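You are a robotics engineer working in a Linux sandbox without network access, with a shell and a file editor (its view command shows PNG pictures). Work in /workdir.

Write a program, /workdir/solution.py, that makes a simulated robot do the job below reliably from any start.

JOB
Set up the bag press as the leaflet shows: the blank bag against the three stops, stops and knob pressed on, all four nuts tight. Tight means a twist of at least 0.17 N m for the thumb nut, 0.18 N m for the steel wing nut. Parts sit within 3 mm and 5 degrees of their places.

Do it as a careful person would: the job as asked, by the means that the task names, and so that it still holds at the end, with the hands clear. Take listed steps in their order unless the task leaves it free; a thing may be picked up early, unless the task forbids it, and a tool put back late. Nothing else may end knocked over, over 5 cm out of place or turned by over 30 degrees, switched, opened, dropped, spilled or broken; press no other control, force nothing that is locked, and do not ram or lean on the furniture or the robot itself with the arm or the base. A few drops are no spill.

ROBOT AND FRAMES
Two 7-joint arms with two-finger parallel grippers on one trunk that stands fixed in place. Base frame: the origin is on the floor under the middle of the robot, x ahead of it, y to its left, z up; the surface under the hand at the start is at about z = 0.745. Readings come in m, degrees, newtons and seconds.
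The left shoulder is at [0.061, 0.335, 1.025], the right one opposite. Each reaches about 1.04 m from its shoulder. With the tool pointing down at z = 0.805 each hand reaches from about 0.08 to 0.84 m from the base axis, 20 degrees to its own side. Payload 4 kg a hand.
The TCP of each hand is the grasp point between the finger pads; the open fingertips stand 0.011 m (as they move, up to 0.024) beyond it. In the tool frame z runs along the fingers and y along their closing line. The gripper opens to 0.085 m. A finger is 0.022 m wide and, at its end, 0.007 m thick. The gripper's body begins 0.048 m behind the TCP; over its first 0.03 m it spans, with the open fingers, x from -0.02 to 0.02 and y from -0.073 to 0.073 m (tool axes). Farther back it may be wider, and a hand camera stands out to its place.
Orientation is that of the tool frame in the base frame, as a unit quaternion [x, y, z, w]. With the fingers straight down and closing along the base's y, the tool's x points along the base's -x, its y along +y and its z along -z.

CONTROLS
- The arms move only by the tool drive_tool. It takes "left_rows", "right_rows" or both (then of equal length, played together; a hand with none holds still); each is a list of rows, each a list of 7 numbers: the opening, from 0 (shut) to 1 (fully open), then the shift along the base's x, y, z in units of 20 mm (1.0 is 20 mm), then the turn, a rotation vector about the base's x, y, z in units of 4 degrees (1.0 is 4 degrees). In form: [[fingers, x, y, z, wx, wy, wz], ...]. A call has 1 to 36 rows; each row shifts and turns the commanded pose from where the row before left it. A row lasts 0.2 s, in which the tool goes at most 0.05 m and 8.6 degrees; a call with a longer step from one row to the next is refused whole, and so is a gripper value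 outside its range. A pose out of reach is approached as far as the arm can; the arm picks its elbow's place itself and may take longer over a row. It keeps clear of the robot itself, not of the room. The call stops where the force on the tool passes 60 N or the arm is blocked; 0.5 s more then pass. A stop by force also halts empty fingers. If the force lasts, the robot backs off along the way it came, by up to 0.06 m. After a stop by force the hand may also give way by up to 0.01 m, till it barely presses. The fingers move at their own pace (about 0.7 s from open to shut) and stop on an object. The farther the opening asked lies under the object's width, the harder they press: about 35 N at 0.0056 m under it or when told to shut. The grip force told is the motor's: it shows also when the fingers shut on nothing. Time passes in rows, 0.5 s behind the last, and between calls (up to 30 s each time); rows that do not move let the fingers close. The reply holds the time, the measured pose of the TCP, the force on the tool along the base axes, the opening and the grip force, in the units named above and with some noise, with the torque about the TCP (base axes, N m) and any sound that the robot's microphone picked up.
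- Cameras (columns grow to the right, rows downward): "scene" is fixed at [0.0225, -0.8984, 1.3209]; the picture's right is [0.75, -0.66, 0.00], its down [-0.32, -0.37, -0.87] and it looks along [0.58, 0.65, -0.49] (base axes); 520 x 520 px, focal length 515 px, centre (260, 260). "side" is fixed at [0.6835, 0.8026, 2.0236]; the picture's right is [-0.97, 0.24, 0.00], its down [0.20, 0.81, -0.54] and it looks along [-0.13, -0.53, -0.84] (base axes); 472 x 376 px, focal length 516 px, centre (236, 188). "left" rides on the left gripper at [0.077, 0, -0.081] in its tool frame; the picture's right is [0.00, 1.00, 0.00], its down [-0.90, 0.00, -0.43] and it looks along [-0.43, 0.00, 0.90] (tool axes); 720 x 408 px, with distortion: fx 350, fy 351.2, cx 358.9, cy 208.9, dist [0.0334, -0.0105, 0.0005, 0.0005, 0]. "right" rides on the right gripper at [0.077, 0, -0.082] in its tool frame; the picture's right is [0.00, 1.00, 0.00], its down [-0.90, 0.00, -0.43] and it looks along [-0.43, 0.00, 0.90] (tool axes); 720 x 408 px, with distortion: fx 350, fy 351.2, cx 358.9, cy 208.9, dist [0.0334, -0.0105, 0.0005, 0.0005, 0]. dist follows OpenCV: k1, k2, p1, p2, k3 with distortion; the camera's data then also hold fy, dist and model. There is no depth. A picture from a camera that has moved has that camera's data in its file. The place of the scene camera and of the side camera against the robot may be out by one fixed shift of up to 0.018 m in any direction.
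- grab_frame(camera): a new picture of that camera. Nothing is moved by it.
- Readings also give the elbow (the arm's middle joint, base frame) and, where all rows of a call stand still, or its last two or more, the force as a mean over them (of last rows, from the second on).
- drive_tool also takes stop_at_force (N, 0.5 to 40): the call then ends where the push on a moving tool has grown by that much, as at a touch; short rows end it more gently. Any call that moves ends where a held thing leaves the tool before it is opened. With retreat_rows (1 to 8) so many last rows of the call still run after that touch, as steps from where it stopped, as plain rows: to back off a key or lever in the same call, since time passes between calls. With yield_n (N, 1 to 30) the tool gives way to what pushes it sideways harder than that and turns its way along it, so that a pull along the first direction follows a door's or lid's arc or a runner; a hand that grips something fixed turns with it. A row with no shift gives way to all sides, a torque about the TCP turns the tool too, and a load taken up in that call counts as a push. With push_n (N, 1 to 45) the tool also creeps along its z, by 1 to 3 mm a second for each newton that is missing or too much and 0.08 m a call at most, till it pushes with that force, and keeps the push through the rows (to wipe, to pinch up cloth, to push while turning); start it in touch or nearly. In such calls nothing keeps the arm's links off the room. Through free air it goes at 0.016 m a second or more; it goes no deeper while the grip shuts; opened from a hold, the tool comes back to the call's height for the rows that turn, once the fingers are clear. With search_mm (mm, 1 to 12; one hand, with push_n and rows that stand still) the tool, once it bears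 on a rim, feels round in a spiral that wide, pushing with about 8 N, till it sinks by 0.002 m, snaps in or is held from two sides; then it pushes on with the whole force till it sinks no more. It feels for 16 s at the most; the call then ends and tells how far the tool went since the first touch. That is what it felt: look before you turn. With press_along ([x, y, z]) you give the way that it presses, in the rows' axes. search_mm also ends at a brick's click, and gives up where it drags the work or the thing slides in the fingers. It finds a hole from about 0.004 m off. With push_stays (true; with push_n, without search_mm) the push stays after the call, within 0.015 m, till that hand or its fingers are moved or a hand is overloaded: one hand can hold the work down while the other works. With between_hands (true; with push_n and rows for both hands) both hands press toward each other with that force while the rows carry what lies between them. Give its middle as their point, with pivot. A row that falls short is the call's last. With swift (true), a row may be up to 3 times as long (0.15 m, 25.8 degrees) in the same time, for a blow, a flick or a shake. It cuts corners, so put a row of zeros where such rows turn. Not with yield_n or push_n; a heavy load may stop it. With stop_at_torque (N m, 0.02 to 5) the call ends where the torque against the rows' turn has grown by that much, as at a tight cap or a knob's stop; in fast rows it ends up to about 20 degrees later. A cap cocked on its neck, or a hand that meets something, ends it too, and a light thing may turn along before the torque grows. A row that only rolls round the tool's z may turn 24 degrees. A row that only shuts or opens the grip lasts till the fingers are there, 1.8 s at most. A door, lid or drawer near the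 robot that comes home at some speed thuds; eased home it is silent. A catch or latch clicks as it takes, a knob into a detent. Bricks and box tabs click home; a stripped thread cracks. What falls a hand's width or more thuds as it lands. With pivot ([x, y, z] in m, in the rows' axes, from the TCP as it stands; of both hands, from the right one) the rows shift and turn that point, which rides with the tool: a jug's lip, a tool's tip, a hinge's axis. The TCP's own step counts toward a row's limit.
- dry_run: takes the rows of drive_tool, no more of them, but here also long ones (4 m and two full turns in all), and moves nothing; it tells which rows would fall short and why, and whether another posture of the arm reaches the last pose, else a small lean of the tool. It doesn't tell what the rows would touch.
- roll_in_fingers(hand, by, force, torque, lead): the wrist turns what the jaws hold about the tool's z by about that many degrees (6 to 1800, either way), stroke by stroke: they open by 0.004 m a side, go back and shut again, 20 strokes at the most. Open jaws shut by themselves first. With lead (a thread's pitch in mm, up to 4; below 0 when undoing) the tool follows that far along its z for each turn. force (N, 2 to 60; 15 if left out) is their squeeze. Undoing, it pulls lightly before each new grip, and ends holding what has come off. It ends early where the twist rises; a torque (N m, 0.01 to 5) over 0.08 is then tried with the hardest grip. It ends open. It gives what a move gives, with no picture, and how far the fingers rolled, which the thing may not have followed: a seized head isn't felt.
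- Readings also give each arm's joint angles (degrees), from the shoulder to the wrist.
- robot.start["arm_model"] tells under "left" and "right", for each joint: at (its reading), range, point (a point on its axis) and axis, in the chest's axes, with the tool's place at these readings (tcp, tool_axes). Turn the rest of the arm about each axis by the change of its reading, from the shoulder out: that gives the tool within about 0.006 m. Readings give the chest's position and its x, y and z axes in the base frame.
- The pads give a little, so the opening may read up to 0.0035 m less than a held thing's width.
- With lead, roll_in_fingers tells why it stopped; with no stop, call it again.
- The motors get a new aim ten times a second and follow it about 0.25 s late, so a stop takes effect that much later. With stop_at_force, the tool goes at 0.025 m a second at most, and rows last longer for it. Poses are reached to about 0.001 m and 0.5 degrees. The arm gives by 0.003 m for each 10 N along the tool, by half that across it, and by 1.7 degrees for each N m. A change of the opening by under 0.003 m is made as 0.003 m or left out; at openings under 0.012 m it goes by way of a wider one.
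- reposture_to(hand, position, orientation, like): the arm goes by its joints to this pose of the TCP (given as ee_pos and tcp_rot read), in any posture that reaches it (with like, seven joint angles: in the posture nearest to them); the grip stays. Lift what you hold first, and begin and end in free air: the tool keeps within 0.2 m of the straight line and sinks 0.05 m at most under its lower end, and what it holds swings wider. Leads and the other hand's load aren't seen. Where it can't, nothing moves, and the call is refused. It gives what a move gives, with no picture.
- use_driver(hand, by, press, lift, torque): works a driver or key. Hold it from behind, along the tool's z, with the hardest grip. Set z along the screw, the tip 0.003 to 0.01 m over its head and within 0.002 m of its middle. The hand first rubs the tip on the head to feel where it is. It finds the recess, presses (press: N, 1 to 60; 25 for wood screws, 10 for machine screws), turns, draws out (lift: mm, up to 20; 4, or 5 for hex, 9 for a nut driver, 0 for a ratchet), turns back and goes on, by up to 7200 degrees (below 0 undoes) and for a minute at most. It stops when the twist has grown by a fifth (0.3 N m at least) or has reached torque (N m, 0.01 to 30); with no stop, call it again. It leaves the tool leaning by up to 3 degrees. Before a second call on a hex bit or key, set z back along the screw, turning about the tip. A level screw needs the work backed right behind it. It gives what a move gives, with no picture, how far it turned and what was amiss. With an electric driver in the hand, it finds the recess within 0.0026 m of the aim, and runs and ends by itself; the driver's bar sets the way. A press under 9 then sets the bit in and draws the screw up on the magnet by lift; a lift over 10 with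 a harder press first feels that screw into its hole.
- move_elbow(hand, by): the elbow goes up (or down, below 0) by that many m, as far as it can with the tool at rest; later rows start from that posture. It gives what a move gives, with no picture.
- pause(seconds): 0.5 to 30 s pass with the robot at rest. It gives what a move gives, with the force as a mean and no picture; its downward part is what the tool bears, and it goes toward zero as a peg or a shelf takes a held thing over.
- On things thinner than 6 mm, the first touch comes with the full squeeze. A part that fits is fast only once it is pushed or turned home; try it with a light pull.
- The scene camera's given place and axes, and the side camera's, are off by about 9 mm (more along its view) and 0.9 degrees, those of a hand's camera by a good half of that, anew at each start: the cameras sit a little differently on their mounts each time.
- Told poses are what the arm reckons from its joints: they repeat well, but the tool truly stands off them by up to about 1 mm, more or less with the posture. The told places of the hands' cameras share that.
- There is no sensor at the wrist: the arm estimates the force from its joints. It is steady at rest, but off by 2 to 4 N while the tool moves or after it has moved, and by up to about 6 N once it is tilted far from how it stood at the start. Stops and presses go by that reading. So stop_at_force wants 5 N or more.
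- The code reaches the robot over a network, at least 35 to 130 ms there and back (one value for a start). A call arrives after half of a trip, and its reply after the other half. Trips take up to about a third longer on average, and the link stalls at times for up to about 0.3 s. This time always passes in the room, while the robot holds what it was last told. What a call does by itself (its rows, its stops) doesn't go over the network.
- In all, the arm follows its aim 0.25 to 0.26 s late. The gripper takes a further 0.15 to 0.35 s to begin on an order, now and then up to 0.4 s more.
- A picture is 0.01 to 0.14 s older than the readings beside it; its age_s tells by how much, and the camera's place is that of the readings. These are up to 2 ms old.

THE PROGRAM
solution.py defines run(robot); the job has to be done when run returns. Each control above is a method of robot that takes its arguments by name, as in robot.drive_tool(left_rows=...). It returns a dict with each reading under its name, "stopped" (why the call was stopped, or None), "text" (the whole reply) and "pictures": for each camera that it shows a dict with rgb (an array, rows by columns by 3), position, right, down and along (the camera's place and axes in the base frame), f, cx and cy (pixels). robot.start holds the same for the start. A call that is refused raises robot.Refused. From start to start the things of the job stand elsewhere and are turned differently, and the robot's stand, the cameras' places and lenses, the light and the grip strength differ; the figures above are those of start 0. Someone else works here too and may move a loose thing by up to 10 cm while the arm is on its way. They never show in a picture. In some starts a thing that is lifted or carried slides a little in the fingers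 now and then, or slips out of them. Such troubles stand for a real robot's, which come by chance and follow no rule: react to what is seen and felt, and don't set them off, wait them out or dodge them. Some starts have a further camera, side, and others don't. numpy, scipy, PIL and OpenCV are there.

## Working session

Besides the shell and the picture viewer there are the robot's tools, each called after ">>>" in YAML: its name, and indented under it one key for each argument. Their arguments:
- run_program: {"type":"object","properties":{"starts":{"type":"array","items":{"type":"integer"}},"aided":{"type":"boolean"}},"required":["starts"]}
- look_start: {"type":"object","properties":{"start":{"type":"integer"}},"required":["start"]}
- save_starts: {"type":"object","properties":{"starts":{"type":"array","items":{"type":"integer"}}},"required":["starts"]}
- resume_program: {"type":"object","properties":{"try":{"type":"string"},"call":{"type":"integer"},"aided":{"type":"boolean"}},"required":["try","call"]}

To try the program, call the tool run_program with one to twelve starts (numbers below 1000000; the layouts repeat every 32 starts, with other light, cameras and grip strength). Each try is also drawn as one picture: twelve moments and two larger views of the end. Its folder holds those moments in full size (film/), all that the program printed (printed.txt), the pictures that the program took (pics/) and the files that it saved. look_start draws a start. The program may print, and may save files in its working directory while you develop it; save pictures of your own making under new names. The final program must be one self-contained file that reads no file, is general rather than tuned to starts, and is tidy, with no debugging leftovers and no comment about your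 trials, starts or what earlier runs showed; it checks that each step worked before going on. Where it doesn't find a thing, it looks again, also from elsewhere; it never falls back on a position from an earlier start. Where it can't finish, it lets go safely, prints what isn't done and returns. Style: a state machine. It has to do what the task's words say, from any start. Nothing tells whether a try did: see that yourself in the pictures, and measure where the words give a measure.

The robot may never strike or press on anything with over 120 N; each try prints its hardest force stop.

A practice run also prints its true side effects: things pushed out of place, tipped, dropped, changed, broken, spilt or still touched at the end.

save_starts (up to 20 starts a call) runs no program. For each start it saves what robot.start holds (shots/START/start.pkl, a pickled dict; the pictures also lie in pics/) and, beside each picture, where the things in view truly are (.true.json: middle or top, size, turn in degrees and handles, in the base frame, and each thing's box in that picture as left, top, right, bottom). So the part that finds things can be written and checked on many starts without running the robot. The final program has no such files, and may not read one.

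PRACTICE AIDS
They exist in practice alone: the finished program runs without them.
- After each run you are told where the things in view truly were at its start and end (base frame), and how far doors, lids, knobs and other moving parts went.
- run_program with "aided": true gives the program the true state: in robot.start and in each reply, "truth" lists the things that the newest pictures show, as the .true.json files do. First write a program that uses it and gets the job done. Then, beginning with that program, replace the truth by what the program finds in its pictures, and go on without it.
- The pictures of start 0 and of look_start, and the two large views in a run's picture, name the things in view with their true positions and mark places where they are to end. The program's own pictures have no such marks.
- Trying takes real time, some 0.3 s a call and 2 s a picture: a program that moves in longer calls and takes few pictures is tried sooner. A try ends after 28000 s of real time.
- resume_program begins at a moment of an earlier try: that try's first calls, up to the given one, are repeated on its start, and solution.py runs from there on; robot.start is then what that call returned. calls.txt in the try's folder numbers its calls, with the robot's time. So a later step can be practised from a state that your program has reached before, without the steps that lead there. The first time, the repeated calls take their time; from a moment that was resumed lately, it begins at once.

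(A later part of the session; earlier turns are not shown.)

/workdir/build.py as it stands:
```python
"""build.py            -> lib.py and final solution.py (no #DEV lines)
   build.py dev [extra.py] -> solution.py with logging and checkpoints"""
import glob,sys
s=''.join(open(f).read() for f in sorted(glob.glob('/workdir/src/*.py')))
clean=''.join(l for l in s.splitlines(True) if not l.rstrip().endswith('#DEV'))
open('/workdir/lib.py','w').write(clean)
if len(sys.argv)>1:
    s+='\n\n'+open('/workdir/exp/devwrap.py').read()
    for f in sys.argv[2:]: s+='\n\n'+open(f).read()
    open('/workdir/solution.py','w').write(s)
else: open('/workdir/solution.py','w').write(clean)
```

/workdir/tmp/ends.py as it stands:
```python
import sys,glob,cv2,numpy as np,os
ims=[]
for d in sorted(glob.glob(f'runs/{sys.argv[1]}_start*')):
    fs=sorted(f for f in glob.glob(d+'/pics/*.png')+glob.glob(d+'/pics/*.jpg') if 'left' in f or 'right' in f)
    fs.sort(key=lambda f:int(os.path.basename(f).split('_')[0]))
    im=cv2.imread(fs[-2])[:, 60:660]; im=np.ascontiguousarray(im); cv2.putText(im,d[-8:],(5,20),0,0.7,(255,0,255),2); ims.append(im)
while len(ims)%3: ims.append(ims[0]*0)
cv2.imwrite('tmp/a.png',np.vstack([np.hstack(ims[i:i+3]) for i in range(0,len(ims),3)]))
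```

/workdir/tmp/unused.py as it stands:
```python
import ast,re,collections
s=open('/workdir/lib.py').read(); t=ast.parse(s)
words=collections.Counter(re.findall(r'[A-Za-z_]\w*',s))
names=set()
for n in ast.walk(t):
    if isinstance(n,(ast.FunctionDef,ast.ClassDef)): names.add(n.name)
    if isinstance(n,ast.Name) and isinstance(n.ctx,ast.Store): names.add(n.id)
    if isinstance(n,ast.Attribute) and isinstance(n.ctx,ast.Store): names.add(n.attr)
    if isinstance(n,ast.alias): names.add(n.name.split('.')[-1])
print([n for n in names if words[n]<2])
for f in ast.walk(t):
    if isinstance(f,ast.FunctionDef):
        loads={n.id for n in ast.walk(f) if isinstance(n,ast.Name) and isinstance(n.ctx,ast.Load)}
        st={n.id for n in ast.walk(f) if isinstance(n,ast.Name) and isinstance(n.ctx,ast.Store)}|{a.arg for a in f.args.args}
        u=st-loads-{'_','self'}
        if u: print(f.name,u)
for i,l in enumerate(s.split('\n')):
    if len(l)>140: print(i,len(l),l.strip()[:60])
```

>>> run_program:
  starts: [396,385,389,393,397,401]

```text
start 396: the program ran to its end; ended at 485 s after 233 calls; force stops 0; side effects: none; picture: runs/065_start396/film.png
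truly, at the start (base frame, m): screen rest middle [0.529, -0.25, 0.765], turned -90.0 degrees; screen rest middle [0.36, -0.391, 0.765], turned 44.0 degrees; hinge block middle [0.593, -0.219, 0.764], turned -54.0 degrees; hinge block middle [0.614, -0.33, 0.764], turned 139.0 degrees; hinge bar middle [0.638, 0.282, 0.776], turned -90.0 degrees; hinge keeper middle [0.597, -0.387, 0.758], turned 92.0 degrees; hinge keeper middle [0.625, -0.481, 0.758], turned 49.0 degrees; flat paper bag middle [0.704, 0.29, 0.815], turned -90.0 degrees; small printing screen middle [0.476, 0.285, 0.768], turned 112.0 degrees; clamp jaw middle [0.529, -0.382, 0.759], turned -90.0 degrees; clamp jaw middle [0.529, -0.444, 0.759], turned -90.0 degrees; small squeegee middle [0.784, -0.376, 0.787], turned 170.0 degrees; register stop middle [0.367, -0.284, 0.763], turned 40.0 degrees; register stop middle [0.41, -0.307, 0.763], turned -90.0 degrees; register stop middle [0.41, -0.369, 0.763], turned -90.0 degrees; thumb nut middle [0.467, -0.245, 0.762], turned -90.0 degrees
truly, at the end (base frame, m): screen rest middle [0.529, -0.25, 0.765], turned -90.0 degrees; screen rest middle [0.36, -0.391, 0.765], turned 44.0 degrees; hinge block middle [0.609, -0.244, 0.764], turned 0.0 degrees; hinge block middle [0.614, -0.33, 0.764], turned 139.0 degrees; hinge bar middle [0.638, 0.282, 0.776], turned -90.0 degrees; hinge keeper middle [0.597, -0.387, 0.758], turned 92.0 degrees; hinge keeper middle [0.625, -0.481, 0.758], turned 49.0 degrees; flat paper bag middle [0.545, -0.049, 0.773], turned -90.0 degrees; small printing screen middle [0.476, 0.285, 0.768], turned 112.0 degrees; clamp jaw middle [0.529, -0.382, 0.759], turned -90.0 degrees; clamp jaw middle [0.529, -0.444, 0.759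], turned -90.0 degrees; small squeegee middle [0.784, -0.376, 0.787], turned 170.0 degrees; register stop middle [0.547, 0.105, 0.781], turned 126.0 degrees; register stop middle [0.478, 0.092, 0.781], turned 23.0 degrees; register stop middle [0.478, -0.152, 0.781], turned 12.0 degrees; thumb nut middle [0.467, -0.245, 0.762], turned -90.0 degrees
offset [-20, 0]
stop: the plate is not where it was seen
The bag press is set up.
left 0 t 485 real 755 calls 233

start 385: the program ran to its end; ended at 384 s after 185 calls; force stops 0; side effects: none; picture: runs/065_start385/film.png
truly, at the start (base frame, m): screen rest middle [0.581, -0.224, 0.765], turned 52.0 degrees; screen rest middle [0.517, -0.297, 0.765], turned -156.0 degrees; hinge block middle [0.593, -0.342, 0.764], turned 168.0 degrees; hinge block middle [0.689, -0.479, 0.764], turned -59.0 degrees; hinge bar middle [0.638, 0.282, 0.776], turned -90.0 degrees; hinge keeper middle [0.363, -0.392, 0.758], turned 164.0 degrees; hinge keeper middle [0.604, -0.463, 0.758], turned -15.0 degrees; flat paper bag middle [0.704, 0.29, 0.815], turned -90.0 degrees; small printing screen middle [0.497, 0.367, 0.768], turned -80.0 degrees; clamp jaw middle [0.529, -0.382, 0.759], turned -90.0 degrees; clamp jaw middle [0.529, -0.444, 0.759], turned -90.0 degrees; small squeegee middle [0.697, -0.34, 0.789], turned -90.0 degrees; register stop middle [0.41, -0.28, 0.763], turned -33.0 degrees; register stop middle [0.4, -0.322, 0.763], turned 0.0 degrees; register stop middle [0.433, -0.339, 0.763], turned 166.0 degrees; thumb nut middle [0.511, -0.221, 0.762], turned -115.0 degrees
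truly, at the end (base frame, m): screen rest middle [0.581, -0.248, 0.765], turned 30.0 degrees; screen rest middle [0.517, -0.297, 0.765], turned -156.0 degrees; hinge block middle [0.593, -0.342, 0.764], turned 168.0 degrees; hinge block middle [0.689, -0.479, 0.764], turned -59.0 degrees; hinge bar middle [0.638, 0.282, 0.776], turned -90.0 degrees; hinge keeper middle [0.363, -0.392, 0.758], turned 164.0 degrees; hinge keeper middle [0.604, -0.463, 0.758], turned -15.0 degrees; flat paper bag middle [0.545, -0.048, 0.773], turned -90.0 degrees; small printing screen middle [0.497, 0.367, 0.768], turned -80.0 degrees; clamp jaw middle [0.529, -0.382, 0.759], turned -90.0 degrees; clamp jaw middle [0.529, -0.444, 0.759], turned -90.0 degrees; small squeegee middle [0.697, -0.34, 0.789], turned -90.0 degrees; register stop middle [0.547, 0.105, 0.781], turned -121.0 degrees; register stop middle [0.478, 0.092, 0.781], turned 67.0 degrees; register stop middle [0.478, -0.152, 0.781], turned -99.0 degrees; thumb nut middle [0.511, -0.221, 0.762], turned -115.0 degrees
offset [13, 0]
The bag press is set up.
left 0 t 384 real 627 calls 185

start 389: the program ran to its end; ended at 315 s after 157 calls; force stops 0; side effects: none; picture: runs/065_start389/film.png
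truly, at the start (base frame, m): screen rest middle [0.67, -0.286, 0.765], turned 33.0 degrees; screen rest middle [0.756, -0.418, 0.765], turned 72.0 degrees; hinge block middle [0.584, -0.549, 0.764], turned 161.0 degrees; hinge block middle [0.61, -0.357, 0.764], turned -90.0 degrees; hinge bar middle [0.638, 0.232, 0.776], turned -90.0 degrees; hinge keeper middle [0.68, -0.537, 0.758], turned 43.0 degrees; hinge keeper middle [0.47, -0.49, 0.758], turned 1.0 degrees; flat paper bag middle [0.704, 0.24, 0.815], turned -90.0 degrees; small printing screen middle [0.447, 0.316, 0.768], turned 90.0 degrees; clamp jaw middle [0.529, -0.432, 0.759], turned -90.0 degrees; clamp jaw middle [0.529, -0.494, 0.759], turned -90.0 degrees; small squeegee middle [0.697, -0.39, 0.789], turned -90.0 degrees; register stop middle [0.379, -0.291, 0.763], turned -22.0 degrees; register stop middle [0.379, -0.376, 0.763], turned -124.0 degrees; register stop middle [0.395, -0.415, 0.763], turned 171.0 degrees; thumb nut middle [0.443, -0.31, 0.762], turned -43.0 degrees
truly, at the end (base frame, m): screen rest middle [0.67, -0.286, 0.765], turned 33.0 degrees; screen rest middle [0.756, -0.418, 0.765], turned 72.0 degrees; hinge block middle [0.584, -0.549, 0.764], turned 161.0 degrees; hinge block middle [0.61, -0.357, 0.764], turned -90.0 degrees; hinge bar middle [0.638, 0.232, 0.776], turned -90.0 degrees; hinge keeper middle [0.68, -0.537, 0.758], turned 43.0 degrees; hinge keeper middle [0.47, -0.49, 0.758], turned 1.0 degrees; flat paper bag middle [0.544, -0.099, 0.773], turned -90.0 degrees; small printing screen middle [0.447, 0.316, 0.768], turned 90.0 degrees; clamp jaw middle [0.529, -0.432, 0.759], turned -90.0 degrees; clamp jaw middle [0.529, -0.494, 0.759], turned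 -90.0 degrees; small squeegee middle [0.697, -0.39, 0.789], turned -90.0 degrees; register stop middle [0.547, 0.055, 0.781], turned 83.0 degrees; register stop middle [0.478, 0.042, 0.781], turned -2.0 degrees; register stop middle [0.478, -0.202, 0.781], turned -99.0 degrees; thumb nut middle [0.443, -0.31, 0.762], turned -43.0 degrees
offset [-15, 0]
The bag press is set up.
left 0 t 315 real 480 calls 157

start 393: the program ran to its end; ended at 360 s after 179 calls; force stops 0; side effects: none; picture: runs/065_start393/film.png
truly, at the start (base frame, m): screen rest middle [0.674, -0.23, 0.765], turned -115.0 degrees; screen rest middle [0.591, -0.479, 0.765], turned 164.0 degrees; hinge block middle [0.61, -0.245, 0.764], turned -90.0 degrees; hinge block middle [0.587, -0.316, 0.764], turned 160.0 degrees; hinge bar middle [0.638, 0.282, 0.776], turned -90.0 degrees; hinge keeper middle [0.761, -0.377, 0.758], turned -2.0 degrees; hinge keeper middle [0.505, -0.5, 0.758], turned -167.0 degrees; flat paper bag middle [0.704, 0.29, 0.815], turned -90.0 degrees; small printing screen middle [0.495, 0.282, 0.768], turned -90.0 degrees; clamp jaw middle [0.529, -0.382, 0.759], turned -90.0 degrees; clamp jaw middle [0.529, -0.444, 0.759], turned -90.0 degrees; small squeegee middle [0.662, -0.404, 0.787], turned -93.0 degrees; register stop middle [0.41, -0.245, 0.763], turned -90.0 degrees; register stop middle [0.366, -0.284, 0.763], turned 157.0 degrees; register stop middle [0.381, -0.37, 0.763], turned 82.0 degrees; thumb nut middle [0.467, -0.245, 0.762], turned -90.0 degrees
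truly, at the end (base frame, m): screen rest middle [0.674, -0.23, 0.765], turned -115.0 degrees; screen rest middle [0.591, -0.479, 0.765], turned 164.0 degrees; hinge block middle [0.61, -0.245, 0.764], turned -90.0 degrees; hinge block middle [0.587, -0.316, 0.764], turned 160.0 degrees; hinge bar middle [0.638, 0.282, 0.776], turned -90.0 degrees; hinge keeper middle [0.761, -0.377, 0.758], turned -2.0 degrees; hinge keeper middle [0.505, -0.5, 0.758], turned -167.0 degrees; flat paper bag middle [0.544, -0.05, 0.773], turned -90.0 degrees; small printing screen middle [0.495, 0.282, 0.768], turned -90.0 degrees; clamp jaw middle [0.529, -0.382, 0.759], turned -90.0 degrees; clamp jaw middle [0.529, -0.444, 0.759], turned -90.0 degrees; small squeegee middle [0.662, -0.404, 0.787], turned -93.0 degrees; register stop middle [0.547, 0.105, 0.781], turned 176.0 degrees; register stop middle [0.478, 0.092, 0.781], turned -124.0 degrees; register stop middle [0.478, -0.152, 0.781], turned 113.0 degrees; thumb nut middle [0.467, -0.245, 0.762], turned -90.0 degrees
offset [-10, 0]
stop: it has been moved
stop: it is not where it was seen
The bag press is set up.
left 0 t 360 real 526 calls 179

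start 397: the program ran to its end; ended at 287 s after 142 calls; force stops 0; side effects: none; picture: runs/065_start397/film.png
truly, at the start (base frame, m): screen rest middle [0.667, -0.536, 0.765], turned -60.0 degrees; screen rest middle [0.375, -0.362, 0.765], turned 161.0 degrees; hinge block middle [0.59, -0.309, 0.764], turned 78.0 degrees; hinge block middle [0.61, -0.357, 0.764], turned -90.0 degrees; hinge bar middle [0.638, 0.232, 0.776], turned -90.0 degrees; hinge keeper middle [0.61, -0.419, 0.758], turned -90.0 degrees; hinge keeper middle [0.537, -0.379, 0.758], turned 115.0 degrees; flat paper bag middle [0.704, 0.24, 0.815], turned -90.0 degrees; small printing screen middle [0.468, 0.326, 0.768], turned 9.0 degrees; clamp jaw middle [0.529, -0.432, 0.759], turned -90.0 degrees; clamp jaw middle [0.529, -0.494, 0.759], turned -90.0 degrees; small squeegee middle [0.723, -0.436, 0.787], turned -118.0 degrees; register stop middle [0.41, -0.295, 0.763], turned -90.0 degrees; register stop middle [0.423, -0.346, 0.763], turned -146.0 degrees; register stop middle [0.372, -0.414, 0.763], turned -104.0 degrees; thumb nut middle [0.478, -0.281, 0.762], turned 121.0 degrees
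truly, at the end (base frame, m): screen rest middle [0.667, -0.536, 0.765], turned -60.0 degrees; screen rest middle [0.375, -0.362, 0.765], turned 161.0 degrees; hinge block middle [0.59, -0.309, 0.764], turned 78.0 degrees; hinge block middle [0.61, -0.357, 0.764], turned -90.0 degrees; hinge bar middle [0.638, 0.232, 0.776], turned -90.0 degrees; hinge keeper middle [0.61, -0.419, 0.758], turned -90.0 degrees; hinge keeper middle [0.537, -0.379, 0.758], turned 115.0 degrees; flat paper bag middle [0.544, -0.099, 0.773], turned -90.0 degrees; small printing screen middle [0.468, 0.326, 0.768], turned 9.0 degrees; clamp jaw middle [0.529, -0.432, 0.759], turned -90.0 degrees; clamp jaw middle [0.529, -0.494, 0.759], turned -90.0 degrees; small squeegee middle [0.723, -0.436, 0.787], turned -118.0 degrees; register stop middle [0.547, 0.055, 0.781], turned -179.0 degrees; register stop middle [0.478, 0.042, 0.781], turned -113.0 degrees; register stop middle [0.478, -0.202, 0.781], turned -113.0 degrees; thumb nut middle [0.478, -0.281, 0.762], turned 121.0 degrees
offset [0, -11]
The bag press is set up.
left 0 t 287 real 440 calls 142

start 401: the program ran to its end; ended at 362 s after 174 calls; force stops 0; side effects: none; picture: runs/065_start401/film.png
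truly, at the start (base frame, m): screen rest middle [0.622, -0.241, 0.765], turned -107.0 degrees; screen rest middle [0.402, -0.062, 0.762], turned -173.0 degrees; hinge block middle [0.418, -0.377, 0.764], turned -132.0 degrees; hinge block middle [0.59, -0.448, 0.764], turned 149.0 degrees; hinge bar middle [0.688, 0.332, 0.776], turned -90.0 degrees; hinge keeper middle [0.803, -0.369, 0.758], turned -47.0 degrees; hinge keeper middle [0.726, -0.416, 0.758], turned 162.0 degrees; flat paper bag middle [0.754, 0.34, 0.815], turned -90.0 degrees; small printing screen middle [0.545, 0.332, 0.768], turned -90.0 degrees; clamp jaw middle [0.579, -0.332, 0.759], turned -90.0 degrees; clamp jaw middle [0.579, -0.394, 0.759], turned -90.0 degrees; small squeegee middle [0.702, -0.218, 0.787], turned 54.0 degrees; register stop middle [0.432, -0.224, 0.763], turned 76.0 degrees; register stop middle [0.444, -0.259, 0.763], turned -13.0 degrees; register stop middle [0.443, -0.304, 0.763], turned -127.0 degrees; thumb nut middle [0.497, -0.192, 0.762], turned -149.0 degrees
truly, at the end (base frame, m): screen rest middle [0.622, -0.241, 0.765], turned -107.0 degrees; screen rest middle [0.402, -0.062, 0.762], turned -173.0 degrees; hinge block middle [0.418, -0.377, 0.764], turned -132.0 degrees; hinge block middle [0.59, -0.448, 0.764], turned 149.0 degrees; hinge bar middle [0.688, 0.332, 0.776], turned -90.0 degrees; hinge keeper middle [0.803, -0.369, 0.758], turned -47.0 degrees; hinge keeper middle [0.726, -0.416, 0.758], turned 162.0 degrees; flat paper bag middle [0.594, 0.001, 0.773], turned -90.0 degrees; small printing screen middle [0.545, 0.332, 0.768], turned -90.0 degrees; clamp jaw middle [0.579, -0.332, 0.759], turned -90.0 degrees; clamp jaw middle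 [0.579, -0.394, 0.759], turned -90.0 degrees; small squeegee middle [0.702, -0.218, 0.787], turned 54.0 degrees; register stop middle [0.597, 0.155, 0.781], turned -170.0 degrees; register stop middle [0.528, 0.142, 0.781], turned -19.0 degrees; register stop middle [0.528, -0.102, 0.781], turned 149.0 degrees; thumb nut middle [0.497, -0.192, 0.762], turned -149.0 degrees
offset [0, 0]
The bag press is set up.
left 0 t 362 real 536 calls 174
```

```bash
cd /workdir && ls runs | tail -8 && python3 tmp/unused.py; for f in runs/065_start*/log.txt; do echo $f; grep -i -E "bag|nudg" $f | head -12; done
```

```text
063_start401
063_start402
065_start385
065_start389
065_start393
065_start396
065_start397
065_start401
['numpy', '__getitem__', '__call__', '__matmul__']
runs/065_start385/log.txt
      bag's stand [-318.8 162.5 -7.5] -90.1 0 0
      bag [-318.7 159.3 42.6] -90.1 93.1 0.914
choose bag #121 t274 v16 right
inspect bag #121 t274 v16 right
plan bag #125 t278 v17 right
grasp bag #125 t278 v17 right
carry bag #131 t288 v18 right
set_down bag #133 t289 v19 right
choose bag #137 t294 v19 right
inspect bag #137 t294 v19 right
   inspect bag ([-1.026 0.333 0.541] [0.705 0.29 0.815] -90.0 92.9 1.129)
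plan bag #142 t306 v20 left
runs/065_start389/log.txt
      bag's stand [-319.2 161.1 -7.5] -90.0 0 0
      bag [-319.2 157.8 42.5] -90.0 93.2 0.899
choose bag #109 t222 v16 right
inspect bag #109 t222 v16 right
   inspect bag ([-0.676 0.365 1.302] [0.705 0.24 0.816] -90.2 92.6 1.083)
plan bag #114 t235 v17 left
grasp bag #114 t235 v17 left
carry bag #120 t245 v18 left
lay_bag bag #122 t251 v18 left
align_bag bag #136 t269 v18 left
   bag [-10.9 0.544 9.0] 0.117 4.0 0.966 1.311 4.0
nudge_bag bag #140 t274 v19 left
runs/065_start393/log.txt
      bag's stand [-296.0 158.0 -7.5] -89.9 0 0
      bag [-295.8 156.4 45.5] -89.9 91.2 0.831
      bag's stand [-296.5 160.0 -7.5] -89.9 0 0
      bag [-296.2 158.4 45.5] -89.9 91.2 0.831
choose bag #131 t265 v19 right
inspect bag #131 t265 v19 right
   inspect bag ([1.112 24.2 -2.4] [0.704 0.291 0.815] -90.0 92.8 1.025)
plan bag #136 t279 v20 left
grasp bag #136 t279 v20 left
carry bag #142 t290 v21 left
lay_bag bag #144 t296 v21 left
align_bag bag #158 t315 v21 left
runs/065_start396/log.txt
      bag's stand [-315.7 157.7 -7.5] -89.9 0 0
      bag [-315.1 156.1 46.5] -89.9 91.3 0.888
choose bag #145 t329 v20 right
inspect bag #145 t329 v20 right
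plan bag #149 t333 v21 right
grasp bag #149 t333 v21 right
carry bag #155 t343 v22 right
set_down bag #157 t345 v23 right
choose bag #161 t350 v23 right
inspect bag #161 t350 v23 right
   inspect bag ([1.282 3.9 -2.3] [0.703 0.291 0.816] -89.9 92.8 1.055)
plan bag #166 t362 v24 left
runs/065_start397/log.txt
      bag's stand [-318.8 162.1 -7.5] -90.2 0 0
      bag [-318.6 158.8 42.9] -90.2 93.1 0.972
choose bag #109 t218 v16 right
inspect bag #109 t218 v16 right
   inspect bag ([-1.252 0.602 0.335] [0.704 0.239 0.815] -90.1 93.1 1.054)
plan bag #114 t231 v17 left
grasp bag #114 t231 v17 left
carry bag #120 t242 v18 left
lay_bag bag #122 t247 v18 left
align_bag bag #129 t261 v18 left
   bag [5.6 -0.016 0.034] 0.065 0.005 1.307 1.327 0.461
nudge_bag bag #133 t266 v19 left
runs/065_start401/log.txt
      bag's stand [-303.1 158.1 -7.5] -89.8 0 0
      bag [-303.0 156.5 46.4] -89.8 91.2 0.893
choose bag #118 t251 v16 right
inspect bag #118 t251 v16 right
   inspect bag ([0.949 16.2 -3.2] [0.755 0.34 0.815] -89.7 93.0 1.014)
plan bag #123 t265 v17 left
grasp bag #123 t265 v17 left
carry bag #129 t277 v18 left
lay_bag bag #131 t282 v18 left
align_bag bag #145 t301 v18 left
   bag [4.3 1.151 -0.005] 0.029 0.003 1.322 1.324 0.133
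nudge_bag bag #149 t306 v19 left
```

```bash
cd /workdir && diff -r tmp/src_063 src | head -200
```

```text
diff -r tmp/src_063/h_job.py src/h_job.py
14,16c14,18
< # Pushes on the bag: the contacts that each closes, its way, its spot on the opposite edge, and how far past the goal it aims (mm).
< BAG_PUSHES = [([0], -X, (145, 0, 0), 2.5), ([0], -X, (145, -20, 0), 2.5), ([0], -X, (145, 20, 0), 1), ([1, 2], -Y, (-20, 57.5, 0), 2.5),
<               ([1], -Y, (-137, 57.5, 0), 2.5), ([2], -Y, (99, 57.5, 0), 2.5), ([2], -Y, (135, 57.5, 0), 0)]
---
> BAG_MARGIN, BAG_OVERLAP = 6 * MM, -2.5 * MM
> # Pushes on the bag: the contacts that each works on, its way, its spot on the edge, and how far past the goal it aims (mm).
> TO_THE_STOPS = [([0], -X, (145, 0, 0), 2.5), ([0], -X, (145, -20, 0), 2.5), ([0], -X, (145, 20, 0), 1), ([1, 2], -Y, (-20, 57.5, 0), 2.5),
>                 ([1], -Y, (-137, 57.5, 0), 2.5), ([2], -Y, (99, 57.5, 0), 2.5), ([2], -Y, (135, 57.5, 0), 0)]
> OFF_THE_STOPS = [([0], X, (-145, -28, 0), 4), ([0], X, (-145, 35, 0), 4), ([1], Y, (-65, -57.5, 0), 4), ([2], Y, (25, -57.5, 0), 4)]
318c320
<             goal = goal @ Pose((3 * MM, -51.5 * MM, 59 * MM), turn(X, 90))
---
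>             goal = goal @ Pose((BAG_MARGIN, BAG_MARGIN - 57.5 * MM, 59 * MM), turn(X, 90))
517c519
<         bag.pose = self.goal.shifted(3 * MM * across)
---
>         bag.pose = self.goal.shifted(BAG_MARGIN * across)
626c628
<         """Measures the gaps between the bag and the three stops."""
---
>         """Measures the gaps between the bag and the three stops; it is taken to lie flat unless it clearly shows propped up."""
633,634c635,639
<         seen = best(sighting(views, BAG, fit(views, bag.shape, start, (4, 4, 0.05, 0.02, 0.02, 4), (8, 5, 3, 2, 2))) for start in starts)
<         log("bag", (self.goal.inv @ seen.pose).p / MM, (self.goal.inv @ seen.pose).yaw, seen.rating)  #DEV
---
>         flat, free = (best(sighting(views, BAG, fit(views, bag.shape, start, slack, (12, 8) * (slack is FREE) + (8, 5, 3, 2, 2)))
>                            for start in starts) for slack in ((4, 4, 0.05, 0.02, 0.02, 4), FREE))
>         propped = free.pose.tilt > 2 and free.rating > flat.rating + 0.15
>         seen = free if propped else flat
>         log("bag", (self.goal.inv @ seen.pose).p / MM, (self.goal.inv @ seen.pose).yaw, seen.pose.tilt, flat.rating, free.rating, free.pose.tilt)  #DEV
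637c642
<             raise Trouble("it does not lie flat on the plate")
---
>             raise Trouble("it does not show on the plate")
639c644,646
<         return self.nudge_bag if self.bag_gaps().max() > (0.3 + 0.15 * self.step.nudges) * MM else self.next_step
---
>         gaps = self.bag_gaps()
>         aligned = not propped and BAG_OVERLAP < gaps.min() and gaps.max() <= (0.3 + 0.15 * self.step.nudges) * MM
>         return self.next_step if aligned else self.nudge_bag
645a653,659
>     def bag_pushes(self):
>         """The pushes that would help, the best first: off the stops that the bag lies on or has passed, else up to them."""
>         gaps, least = self.bag_gaps(), 1.5 * MM if self.thing.pose.tilt > 2 else BAG_OVERLAP
>         off = [push for push in OFF_THE_STOPS if gaps[push[0]].min() <= least]
>         to = [push for push in TO_THE_STOPS if gaps[push[0]].max() > 0]
>         return sorted(off or to, key=lambda push: gaps[push[0]].sum(), reverse=not off)
> 
647,648c661,662
<         """Closes the widest gap that a hand gets at: the shut fingertips push the bag's opposite edge, till it bears lightly."""
<         bag, gaps, pad = self.thing, self.bag_gaps(), 6.65 * MM
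---
>         """Makes the best push that a hand gets at: the shut fingertips shove the bag by its edge, till it bears lightly."""
>         bag, pad = self.thing, 6.65 * MM
650c664
<         for contacts, inward, spot, past in sorted(BAG_PUSHES, key=lambda push: -gaps[push[0]].sum()):
---
>         for _, inward, spot, past in self.bag_pushes():
654c668
<             stance = gaps[contacts].max() > 0 and fingertip_stance(self.world, self.favouring(self.arm, 2), start, bag, reach=reach)
---
>             stance = fingertip_stance(self.world, self.favouring(self.arm, 2), start, bag, reach=reach)
```

```bash
cd /workdir && for f in runs/065_start*/log.txt; do echo $f; grep -E "^   bag \[|nudged|TROUBLE|rouble" $f | head -12; done; python3 build.py; grep -n -i -E "#DEV|log\(|conf|truth|open\(|pickle|trial" solution.py; wc -l solution.py; awk 'length>150' solution.py | wc -l; cp solution.py tmp/final_066.py; cp -r src tmp/src_066
```

```text
runs/065_start385/log.txt
   bag [16.0 0.515 -0.01] 0.173 0.003 1.203 1.207 0.3
   nudged (145 0 0) [0.057 20.5 0] [-0.546 -0.849 0.2] -3.0 [0.9 -2.6 1.1]
   bag [-1.035 0.294 -0.016] 0.262 0.001 1.169 1.172 0.208
   nudged (99 57.5 0) [-5.2 0.014 0] [0.473 0.148 0.9] -0.114 [2.6 2.7 1.8]
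   bag [-1.058 -0.2 0.017] 0.096 0.005 1.194 1.199 0.229
runs/065_start389/log.txt
   bag [-10.9 0.544 9.0] 0.117 4.0 0.966 1.311 4.0
   nudged (-145 -28 0) [0.023 -16.4 0] [0.164 -0.56 0.1] -3.0 [-0.5 3.8 -0.8]
   bag [-0.295 0.913 0.001] 0.42 0.002 1.284 1.287 0.394
   nudged (99 57.5 0) [-6.1 -0.007 0] [0.459 0.733 0.7] 0.391 [-0.2 0.3 0]
   bag [-0.411 -0.37 0.025] 0.024 0.005 1.293 1.307 0.391
runs/065_start393/log.txt
   TROUBLE it has been moved
   TROUBLE it is not where it was seen
   bag [-3.3 0.277 8.9] -0.361 3.8 0.988 1.287 3.8
   nudged (-145 -28 0) [-0.017 -9.2 0] [0.047 -0.256 -0.3] -2.5 [-1.2 -0.1 0.3]
   bag [-0.046 0.056 0.048] -0.172 0.005 1.264 1.294 0.11
   nudged (-137 57.5 0) [-5.0 0.01 0] [0.087 -0.119 1.3] -0.768 [0.4 -1 1.7]
   bag [0.044 -0.298 0.028] -0.053 0.003 1.26 1.272 0.116
runs/065_start396/log.txt
   TROUBLE the plate is not where it was seen
   bag [-13.5 2.8 10.0] -0.959 3.8 1.038 1.32 3.8
   nudged (-145 -28 0) [-0.027 -19.6 0] [0.169 -0.931 -0.1] -2.6 [-1.6 1.2 -0.8]
   bag [-0.431 4.2 0.043] -0.521 0.004 1.259 1.306 0.205
   nudged (-20 57.5 0) [-8.8 0.015 0] [0.896 0.249 1.9] -0.567 [1.4 -0.2 1.7]
   bag [-0.281 2.6 0.033] -0.514 0.004 1.293 1.308 0.228
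   nudged (-20 57.5 0) [-7.2 0.011 0] [0.709 0.492 2.0] -0.558 [2.0 0.6 0.3]
   bag [-0.074 1.451 0.042] -0.423 0.006 1.279 1.314 0.015
   nudged (-20 57.5 0) [-6.1 0.01 0] [0.47 -0.254 1.9] -0.464 [2.0 -0.4 1.6]
   bag [0.096 0.27 0.046] -0.304 0.006 1.296 1.322 0.029
   nudged (-137 57.5 0) [-5.5 0.007 0] [1.276 -0.66 1.5] -0.665 [0.8 1.3 2.9]
   bag [0.187 0.101 0.039] -0.253 0.005 1.278 1.314 0.048
runs/065_start397/log.txt
   bag [5.6 -0.016 0.034] 0.065 0.005 1.307 1.327 0.461
   nudged (145 0 0) [0.027 10.1 0] [-0.901 -0.175 -0.8] -3.7 [-0.1 1.5 0.5]
   bag [-0.657 -0.49 0.015] 0.26 0.003 1.295 1.304 0.446
runs/065_start401/log.txt
   bag [4.3 1.151 -0.005] 0.029 0.003 1.322 1.324 0.133
   nudged (145 0 0) [-0.028 8.8 0] [-0.258 -1.656 1.2] -2.2 [0.7 -2.6 -1.6]
   bag [-0.922 1.049 0.001] 0.101 0.003 1.298 1.304 0.197
   nudged (-20 57.5 0) [-5.5 -0.018 0] [0.177 -0.221 0.8] -0.631 [1.8 0.7 2.8]
   bag [-0.793 0.15 0.008] 0.267 0.002 1.267 1.269 0.224
   nudged (99 57.5 0) [-5.1 -0.018 0] [-0.213 0.494 0.6] 0.262 [0.7 0.3 -0.4]
   bag [-0.88 -0.664 -0.014] 0.014 0.005 1.288 1.296 0.323
211:    image = np.log(image.astype(np.float32) + 20)
900:    """The tint of pixels that are mostly grey in truth."""
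1060:            inner, outer = (np.log(view.sample(view.project(ring)).mean(2) + 20) for ring in rings)
1360:            return (thing.rating + 0.3 * np.log((thing.evidence + 1) / most) + 0.08 * (resting is thing.kind.restings[0])
2714 solution.py
0
```

>>> run_program:
  starts: [403,404,405,406,408,409,410]

```text
start 403: the program ran to its end; ended at 1553 s after 846 calls; force stops 0; side effects: none; picture: runs/066_start403/film.png
truly, at the start (base frame, m): screen rest middle [0.608, -0.178, 0.765], turned -97.0 degrees; screen rest middle [0.434, -0.447, 0.765], turned 152.0 degrees; hinge block middle [0.535, -0.243, 0.764], turned 161.0 degrees; hinge block middle [0.299, -0.074, 0.76], turned -177.0 degrees; hinge bar middle [0.588, 0.332, 0.776], turned -90.0 degrees; hinge keeper middle [0.739, -0.29, 0.758], turned -68.0 degrees; hinge keeper middle [0.591, -0.374, 0.758], turned -130.0 degrees; flat paper bag middle [0.654, 0.34, 0.815], turned -90.0 degrees; small printing screen middle [0.445, 0.332, 0.768], turned -90.0 degrees; clamp jaw middle [0.479, -0.332, 0.759], turned -90.0 degrees; clamp jaw middle [0.479, -0.394, 0.759], turned -90.0 degrees; small squeegee middle [0.663, -0.418, 0.787], turned 67.0 degrees; register stop middle [0.351, -0.225, 0.763], turned -94.0 degrees; register stop middle [0.336, -0.285, 0.763], turned 173.0 degrees; register stop middle [0.339, -0.344, 0.763], turned 108.0 degrees; thumb nut middle [0.417, -0.195, 0.762], turned -90.0 degrees
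truly, at the end (base frame, m): screen rest middle [0.401, 0.103, 0.783], turned -90.0 degrees; screen rest middle [0.401, -0.063, 0.783], turned -90.0 degrees; hinge block middle [0.615, 0.138, 0.782], turned -90.0 degrees; hinge block middle [0.615, -0.098, 0.782], turned -90.0 degrees; hinge bar middle [0.589, 0.02, 0.794], turned -90.0 degrees; hinge keeper middle [0.615, 0.137, 0.797], turned -90.0 degrees; hinge keeper middle [0.615, -0.098, 0.797], turned -91.0 degrees; flat paper bag middle [0.495, 0.0, 0.773], turned -90.0 degrees; small printing screen middle [0.496, 0.019, 0.789], turned -90.0 degrees; clamp jaw middle [0.593, 0.074, 0.795], turned -90.0 degrees; clamp jaw middle [0.593, -0.036, 0.795], turned -90.0 degrees; small squeegee middle [0.358, 0.021, 0.807], turned 89.0 degrees; register stop middle [0.497, 0.155, 0.781], turned -26.0 degrees; register stop middle [0.428, 0.142, 0.781], turned -133.0 degrees; register stop middle [0.428, -0.102, 0.781], turned 177.0 degrees; thumb nut middle [0.618, 0.138, 0.81], turned -49.0 degrees
The bag press is set up.

start 404: the program ran to its end; ended at 1681 s after 889 calls; force stops 0; side effects: none; picture: runs/066_start404/film.png
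truly, at the start (base frame, m): screen rest middle [0.332, -0.391, 0.765], turned -38.0 degrees; screen rest middle [0.322, -0.166, 0.765], turned 116.0 degrees; hinge block middle [0.577, -0.203, 0.764], turned 116.0 degrees; hinge block middle [0.466, -0.109, 0.764], turned 84.0 degrees; hinge bar middle [0.588, 0.382, 0.776], turned -90.0 degrees; hinge keeper middle [0.65, -0.361, 0.758], turned -54.0 degrees; hinge keeper middle [0.564, -0.135, 0.758], turned -111.0 degrees; flat paper bag middle [0.654, 0.39, 0.815], turned -90.0 degrees; small printing screen middle [0.404, 0.448, 0.768], turned -97.0 degrees; clamp jaw middle [0.479, -0.282, 0.759], turned -90.0 degrees; clamp jaw middle [0.479, -0.344, 0.759], turned -90.0 degrees; small squeegee middle [0.742, -0.243, 0.787], turned 26.0 degrees; register stop middle [0.364, -0.119, 0.763], turned 134.0 degrees; register stop middle [0.372, -0.231, 0.763], turned 61.0 degrees; register stop middle [0.323, -0.269, 0.763], turned -140.0 degrees; thumb nut middle [0.406, -0.121, 0.762], turned -12.0 degrees
truly, at the end (base frame, m): screen rest middle [0.399, -0.012, 0.783], turned -90.0 degrees; screen rest middle [0.4, 0.154, 0.783], turned -90.0 degrees; hinge block middle [0.614, -0.048, 0.782], turned -92.0 degrees; hinge block middle [0.614, 0.189, 0.782], turned -93.0 degrees; hinge bar middle [0.588, 0.07, 0.794], turned -90.0 degrees; hinge keeper middle [0.614, -0.049, 0.797], turned -90.0 degrees; hinge keeper middle [0.615, 0.188, 0.797], turned -90.0 degrees; flat paper bag middle [0.494, 0.051, 0.773], turned -90.0 degrees; small printing screen middle [0.495, 0.071, 0.789], turned -90.0 degrees; clamp jaw middle [0.592, 0.125, 0.795], turned -91.0 degrees; clamp jaw middle [0.592, 0.016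, 0.795], turned -91.0 degrees; small squeegee middle [0.357, 0.071, 0.807], turned 90.0 degrees; register stop middle [0.497, 0.205, 0.781], turned -172.0 degrees; register stop middle [0.427, 0.192, 0.781], turned 115.0 degrees; register stop middle [0.426, -0.052, 0.781], turned -154.0 degrees; thumb nut middle [0.618, 0.188, 0.81], turned 33.0 degrees
hinge block: it slipped out of the fingers
squeegee: it meets something on its way in
The bag press is set up.

start 405: the program ran to its end; ended at 1559 s after 849 calls; force stops 0; side effects: none; picture: runs/066_start405/film.png
truly, at the start (base frame, m): screen rest middle [0.386, -0.6, 0.765], turned -120.0 degrees; screen rest middle [0.457, -0.431, 0.765], turned -8.0 degrees; hinge block middle [0.56, -0.345, 0.764], turned -90.0 degrees; hinge block middle [0.503, -0.343, 0.764], turned -5.0 degrees; hinge bar middle [0.573, 0.278, 0.776], turned 90.0 degrees; hinge keeper middle [0.612, -0.588, 0.758], turned 63.0 degrees; hinge keeper middle [0.651, -0.531, 0.758], turned -85.0 degrees; flat paper bag middle [0.654, 0.19, 0.815], turned -90.0 degrees; small printing screen middle [0.414, 0.214, 0.768], turned -107.0 degrees; clamp jaw middle [0.479, -0.482, 0.759], turned -90.0 degrees; clamp jaw middle [0.479, -0.544, 0.759], turned -90.0 degrees; small squeegee middle [0.729, -0.465, 0.787], turned 31.0 degrees; register stop middle [0.339, -0.341, 0.763], turned 107.0 degrees; register stop middle [0.34, -0.394, 0.763], turned -154.0 degrees; register stop middle [0.323, -0.458, 0.763], turned 113.0 degrees; thumb nut middle [0.378, -0.325, 0.762], turned -96.0 degrees
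truly, at the end (base frame, m): screen rest middle [0.4, -0.213, 0.783], turned -90.0 degrees; screen rest middle [0.401, -0.047, 0.783], turned -90.0 degrees; hinge block middle [0.615, -0.011, 0.782], turned -92.0 degrees; hinge block middle [0.615, -0.248, 0.782], turned -90.0 degrees; hinge bar middle [0.589, -0.13, 0.794], turned -90.0 degrees; hinge keeper middle [0.615, -0.249, 0.797], turned -90.0 degrees; hinge keeper middle [0.615, -0.011, 0.797], turned -92.0 degrees; flat paper bag middle [0.495, -0.149, 0.773], turned -90.0 degrees; small printing screen middle [0.495, -0.129, 0.789], turned -90.0 degrees; clamp jaw middle [0.593, -0.075, 0.795], turned -90.0 degrees; clamp jaw middle [0.592, -0.186, 0.795], turned -90.0 degrees; small squeegee middle [0.358, -0.129, 0.807], turned 90.0 degrees; register stop middle [0.497, 0.005, 0.781], turned 166.0 degrees; register stop middle [0.428, -0.008, 0.781], turned -70.0 degrees; register stop middle [0.428, -0.252, 0.781], turned 103.0 degrees; thumb nut middle [0.618, -0.012, 0.81], turned 86.0 degrees
The bag press is set up.

start 406: the program ran to its end; ended at 1726 s after 913 calls; force stops 0; side effects: none; picture: runs/066_start406/film.png
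truly, at the start (base frame, m): screen rest middle [0.588, -0.418, 0.765], turned 145.0 degrees; screen rest middle [0.472, -0.584, 0.765], turned 17.0 degrees; hinge block middle [0.519, -0.323, 0.764], turned 33.0 degrees; hinge block middle [0.615, -0.549, 0.764], turned -7.0 degrees; hinge bar middle [0.638, 0.182, 0.776], turned -90.0 degrees; hinge keeper middle [0.651, -0.47, 0.758], turned -171.0 degrees; hinge keeper middle [0.674, -0.58, 0.758], turned 163.0 degrees; flat paper bag middle [0.704, 0.19, 0.815], turned -90.0 degrees; small printing screen middle [0.468, 0.165, 0.768], turned -81.0 degrees; clamp jaw middle [0.529, -0.482, 0.759], turned -90.0 degrees; clamp jaw middle [0.529, -0.544, 0.759], turned -90.0 degrees; small squeegee middle [0.675, -0.362, 0.787], turned 81.0 degrees; register stop middle [0.384, -0.344, 0.763], turned 37.0 degrees; register stop middle [0.376, -0.434, 0.763], turned 28.0 degrees; register stop middle [0.385, -0.565, 0.763], turned 85.0 degrees; thumb nut middle [0.446, -0.328, 0.762], turned 99.0 degrees
truly, at the end (base frame, m): screen rest middle [0.451, -0.047, 0.783], turned -90.0 degrees; screen rest middle [0.451, -0.213, 0.783], turned -90.0 degrees; hinge block middle [0.665, -0.012, 0.782], turned -90.0 degrees; hinge block middle [0.665, -0.248, 0.782], turned -90.0 degrees; hinge bar middle [0.639, -0.13, 0.794], turned -90.0 degrees; hinge keeper middle [0.666, -0.012, 0.797], turned -89.0 degrees; hinge keeper middle [0.665, -0.248, 0.797], turned -90.0 degrees; flat paper bag middle [0.545, -0.148, 0.773], turned -90.0 degrees; small printing screen middle [0.546, -0.129, 0.789], turned -90.0 degrees; clamp jaw middle [0.643, -0.075, 0.795], turned -89.0 degrees; clamp jaw middle [0.643, -0.185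, 0.795], turned -91.0 degrees; small squeegee middle [0.409, -0.128, 0.807], turned 90.0 degrees; register stop middle [0.547, 0.005, 0.781], turned 150.0 degrees; register stop middle [0.478, -0.008, 0.781], turned 75.0 degrees; register stop middle [0.478, -0.252, 0.781], turned -161.0 degrees; thumb nut middle [0.668, -0.012, 0.81], turned -177.0 degrees
The bag press is set up.

start 408: the program ran to its end; ended at 1552 s after 834 calls; force stops 0; side effects: none; picture: runs/066_start408/film.png
truly, at the start (base frame, m): screen rest middle [0.528, -0.35, 0.765], turned -90.0 degrees; screen rest middle [0.466, -0.61, 0.762], turned -86.0 degrees; hinge block middle [0.601, -0.324, 0.764], turned -163.0 degrees; hinge block middle [0.755, -0.492, 0.764], turned 177.0 degrees; hinge bar middle [0.638, 0.182, 0.776], turned -90.0 degrees; hinge keeper middle [0.598, -0.422, 0.758], turned 67.0 degrees; hinge keeper middle [0.592, -0.51, 0.758], turned -135.0 degrees; flat paper bag middle [0.704, 0.19, 0.815], turned -90.0 degrees; small printing screen middle [0.462, 0.266, 0.768], turned -105.0 degrees; clamp jaw middle [0.529, -0.482, 0.759], turned -90.0 degrees; clamp jaw middle [0.529, -0.544, 0.759], turned -90.0 degrees; small squeegee middle [0.697, -0.44, 0.789], turned -90.0 degrees; register stop middle [0.42, -0.374, 0.763], turned 124.0 degrees; register stop middle [0.4, -0.428, 0.763], turned -28.0 degrees; register stop middle [0.401, -0.519, 0.763], turned 52.0 degrees; thumb nut middle [0.482, -0.362, 0.762], turned 152.0 degrees
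truly, at the end (base frame, m): screen rest middle [0.452, -0.047, 0.783], turned -90.0 degrees; screen rest middle [0.451, -0.213, 0.783], turned -90.0 degrees; hinge block middle [0.667, -0.012, 0.782], turned -90.0 degrees; hinge block middle [0.665, -0.248, 0.782], turned -91.0 degrees; hinge bar middle [0.64, -0.13, 0.794], turned -91.0 degrees; hinge keeper middle [0.666, -0.012, 0.797], turned -90.0 degrees; hinge keeper middle [0.665, -0.248, 0.797], turned -91.0 degrees; flat paper bag middle [0.545, -0.149, 0.773], turned -90.0 degrees; small printing screen middle [0.547, -0.129, 0.789], turned -91.0 degrees; clamp jaw middle [0.645, -0.075, 0.795], turned -91.0 degrees; clamp jaw middle [0.644, -0.185, 0.795], turned -90.0 degrees; small squeegee middle [0.409, -0.128, 0.807], turned 90.0 degrees; register stop middle [0.548, 0.005, 0.781], turned -123.0 degrees; register stop middle [0.479, -0.008, 0.781], turned 93.0 degrees; register stop middle [0.478, -0.252, 0.781], turned 41.0 degrees; thumb nut middle [0.669, -0.012, 0.81], turned -163.0 degrees
The bag press is set up.

start 409: the program ran to its end; ended at 1824 s after 932 calls; force stops 0; side effects: none; picture: runs/066_start409/film.png
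truly, at the start (base frame, m): screen rest middle [0.684, -0.465, 0.761], turned 87.0 degrees; screen rest middle [0.825, -0.34, 0.765], turned -33.0 degrees; hinge block middle [0.622, -0.256, 0.764], turned -120.0 degrees; hinge block middle [0.742, -0.4, 0.764], turned -4.0 degrees; hinge bar middle [0.686, 0.385, 0.776], turned -98.0 degrees; hinge keeper middle [0.66, -0.319, 0.758], turned -90.0 degrees; hinge keeper middle [0.679, -0.38, 0.758], turned 100.0 degrees; flat paper bag middle [0.754, 0.34, 0.815], turned -90.0 degrees; small printing screen middle [0.521, 0.342, 0.768], turned -7.0 degrees; clamp jaw middle [0.579, -0.332, 0.759], turned -90.0 degrees; clamp jaw middle [0.579, -0.394, 0.759], turned -90.0 degrees; small squeegee middle [0.822, -0.281, 0.787], turned 172.0 degrees; register stop middle [0.415, -0.204, 0.763], turned 5.0 degrees; register stop middle [0.426, -0.286, 0.763], turned 27.0 degrees; register stop middle [0.416, -0.331, 0.763], turned 46.0 degrees; thumb nut middle [0.549, -0.249, 0.762], turned 56.0 degrees
truly, at the end (base frame, m): screen rest middle [0.499, -0.063, 0.783], turned -90.0 degrees; screen rest middle [0.5, 0.104, 0.783], turned -90.0 degrees; hinge block middle [0.714, 0.139, 0.782], turned -93.0 degrees; hinge block middle [0.714, -0.099, 0.782], turned -90.0 degrees; hinge bar middle [0.688, 0.021, 0.794], turned -90.0 degrees; hinge keeper middle [0.714, 0.139, 0.797], turned -93.0 degrees; hinge keeper middle [0.714, -0.099, 0.797], turned -90.0 degrees; flat paper bag middle [0.594, 0.002, 0.773], turned -90.0 degrees; small printing screen middle [0.595, 0.021, 0.789], turned -90.0 degrees; clamp jaw middle [0.692, 0.075, 0.795], turned -90.0 degrees; clamp jaw middle [0.692, -0.034, 0.795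], turned -90.0 degrees; small squeegee middle [0.457, 0.021, 0.807], turned -90.0 degrees; register stop middle [0.597, 0.155, 0.781], turned 157.0 degrees; register stop middle [0.527, 0.142, 0.781], turned 112.0 degrees; register stop middle [0.527, -0.102, 0.781], turned 106.0 degrees; thumb nut middle [0.718, 0.138, 0.81], turned 142.0 degrees
The bag press is set up.

start 410: the program ran to its end; ended at 1831 s after 920 calls; force stops 0; side effects: none; picture: runs/066_start410/film.png
truly, at the start (base frame, m): screen rest middle [0.562, -0.231, 0.765], turned -175.0 degrees; screen rest middle [0.594, -0.3, 0.765], turned -128.0 degrees; hinge block middle [0.757, -0.288, 0.764], turned 50.0 degrees; hinge block middle [0.638, -0.242, 0.764], turned 68.0 degrees; hinge bar middle [0.638, 0.332, 0.776], turned -90.0 degrees; hinge keeper middle [0.644, -0.185, 0.758], turned 68.0 degrees; hinge keeper middle [0.6, -0.424, 0.758], turned -158.0 degrees; flat paper bag middle [0.704, 0.34, 0.815], turned -90.0 degrees; small printing screen middle [0.49, 0.374, 0.768], turned -75.0 degrees; clamp jaw middle [0.529, -0.332, 0.759], turned -90.0 degrees; clamp jaw middle [0.529, -0.394, 0.759], turned -90.0 degrees; small squeegee middle [0.707, -0.384, 0.787], turned -2.0 degrees; register stop middle [0.375, -0.181, 0.763], turned 27.0 degrees; register stop middle [0.41, -0.257, 0.763], turned -90.0 degrees; register stop middle [0.437, -0.345, 0.763], turned -176.0 degrees; thumb nut middle [0.467, -0.195, 0.762], turned -90.0 degrees
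truly, at the end (base frame, m): screen rest middle [0.45, -0.063, 0.783], turned -90.0 degrees; screen rest middle [0.451, 0.103, 0.783], turned -90.0 degrees; hinge block middle [0.665, -0.098, 0.782], turned -89.0 degrees; hinge block middle [0.665, 0.138, 0.782], turned -90.0 degrees; hinge bar middle [0.639, 0.021, 0.794], turned -90.0 degrees; hinge keeper middle [0.665, 0.139, 0.797], turned -91.0 degrees; hinge keeper middle [0.665, -0.098, 0.797], turned -91.0 degrees; flat paper bag middle [0.544, 0.001, 0.773], turned -90.0 degrees; small printing screen middle [0.546, 0.02, 0.789], turned -90.0 degrees; clamp jaw middle [0.642, 0.076, 0.795], turned -90.0 degrees; clamp jaw middle [0.643, -0.034, 0.795], turned -90.0 degrees; small squeegee middle [0.408, 0.022, 0.807], turned 90.0 degrees; register stop middle [0.478, -0.101, 0.781], turned -96.0 degrees; register stop middle [0.547, 0.155, 0.781], turned -180.0 degrees; register stop middle [0.478, 0.143, 0.781], turned -158.0 degrees; thumb nut middle [0.668, 0.138, 0.81], turned -49.0 degrees
stop: it slipped out of the fingers
rest: it has been moved
The bag press is set up.
```

```bash
cd /workdir && ./py tmp/ends.py 066
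```

```text
(no output)
```

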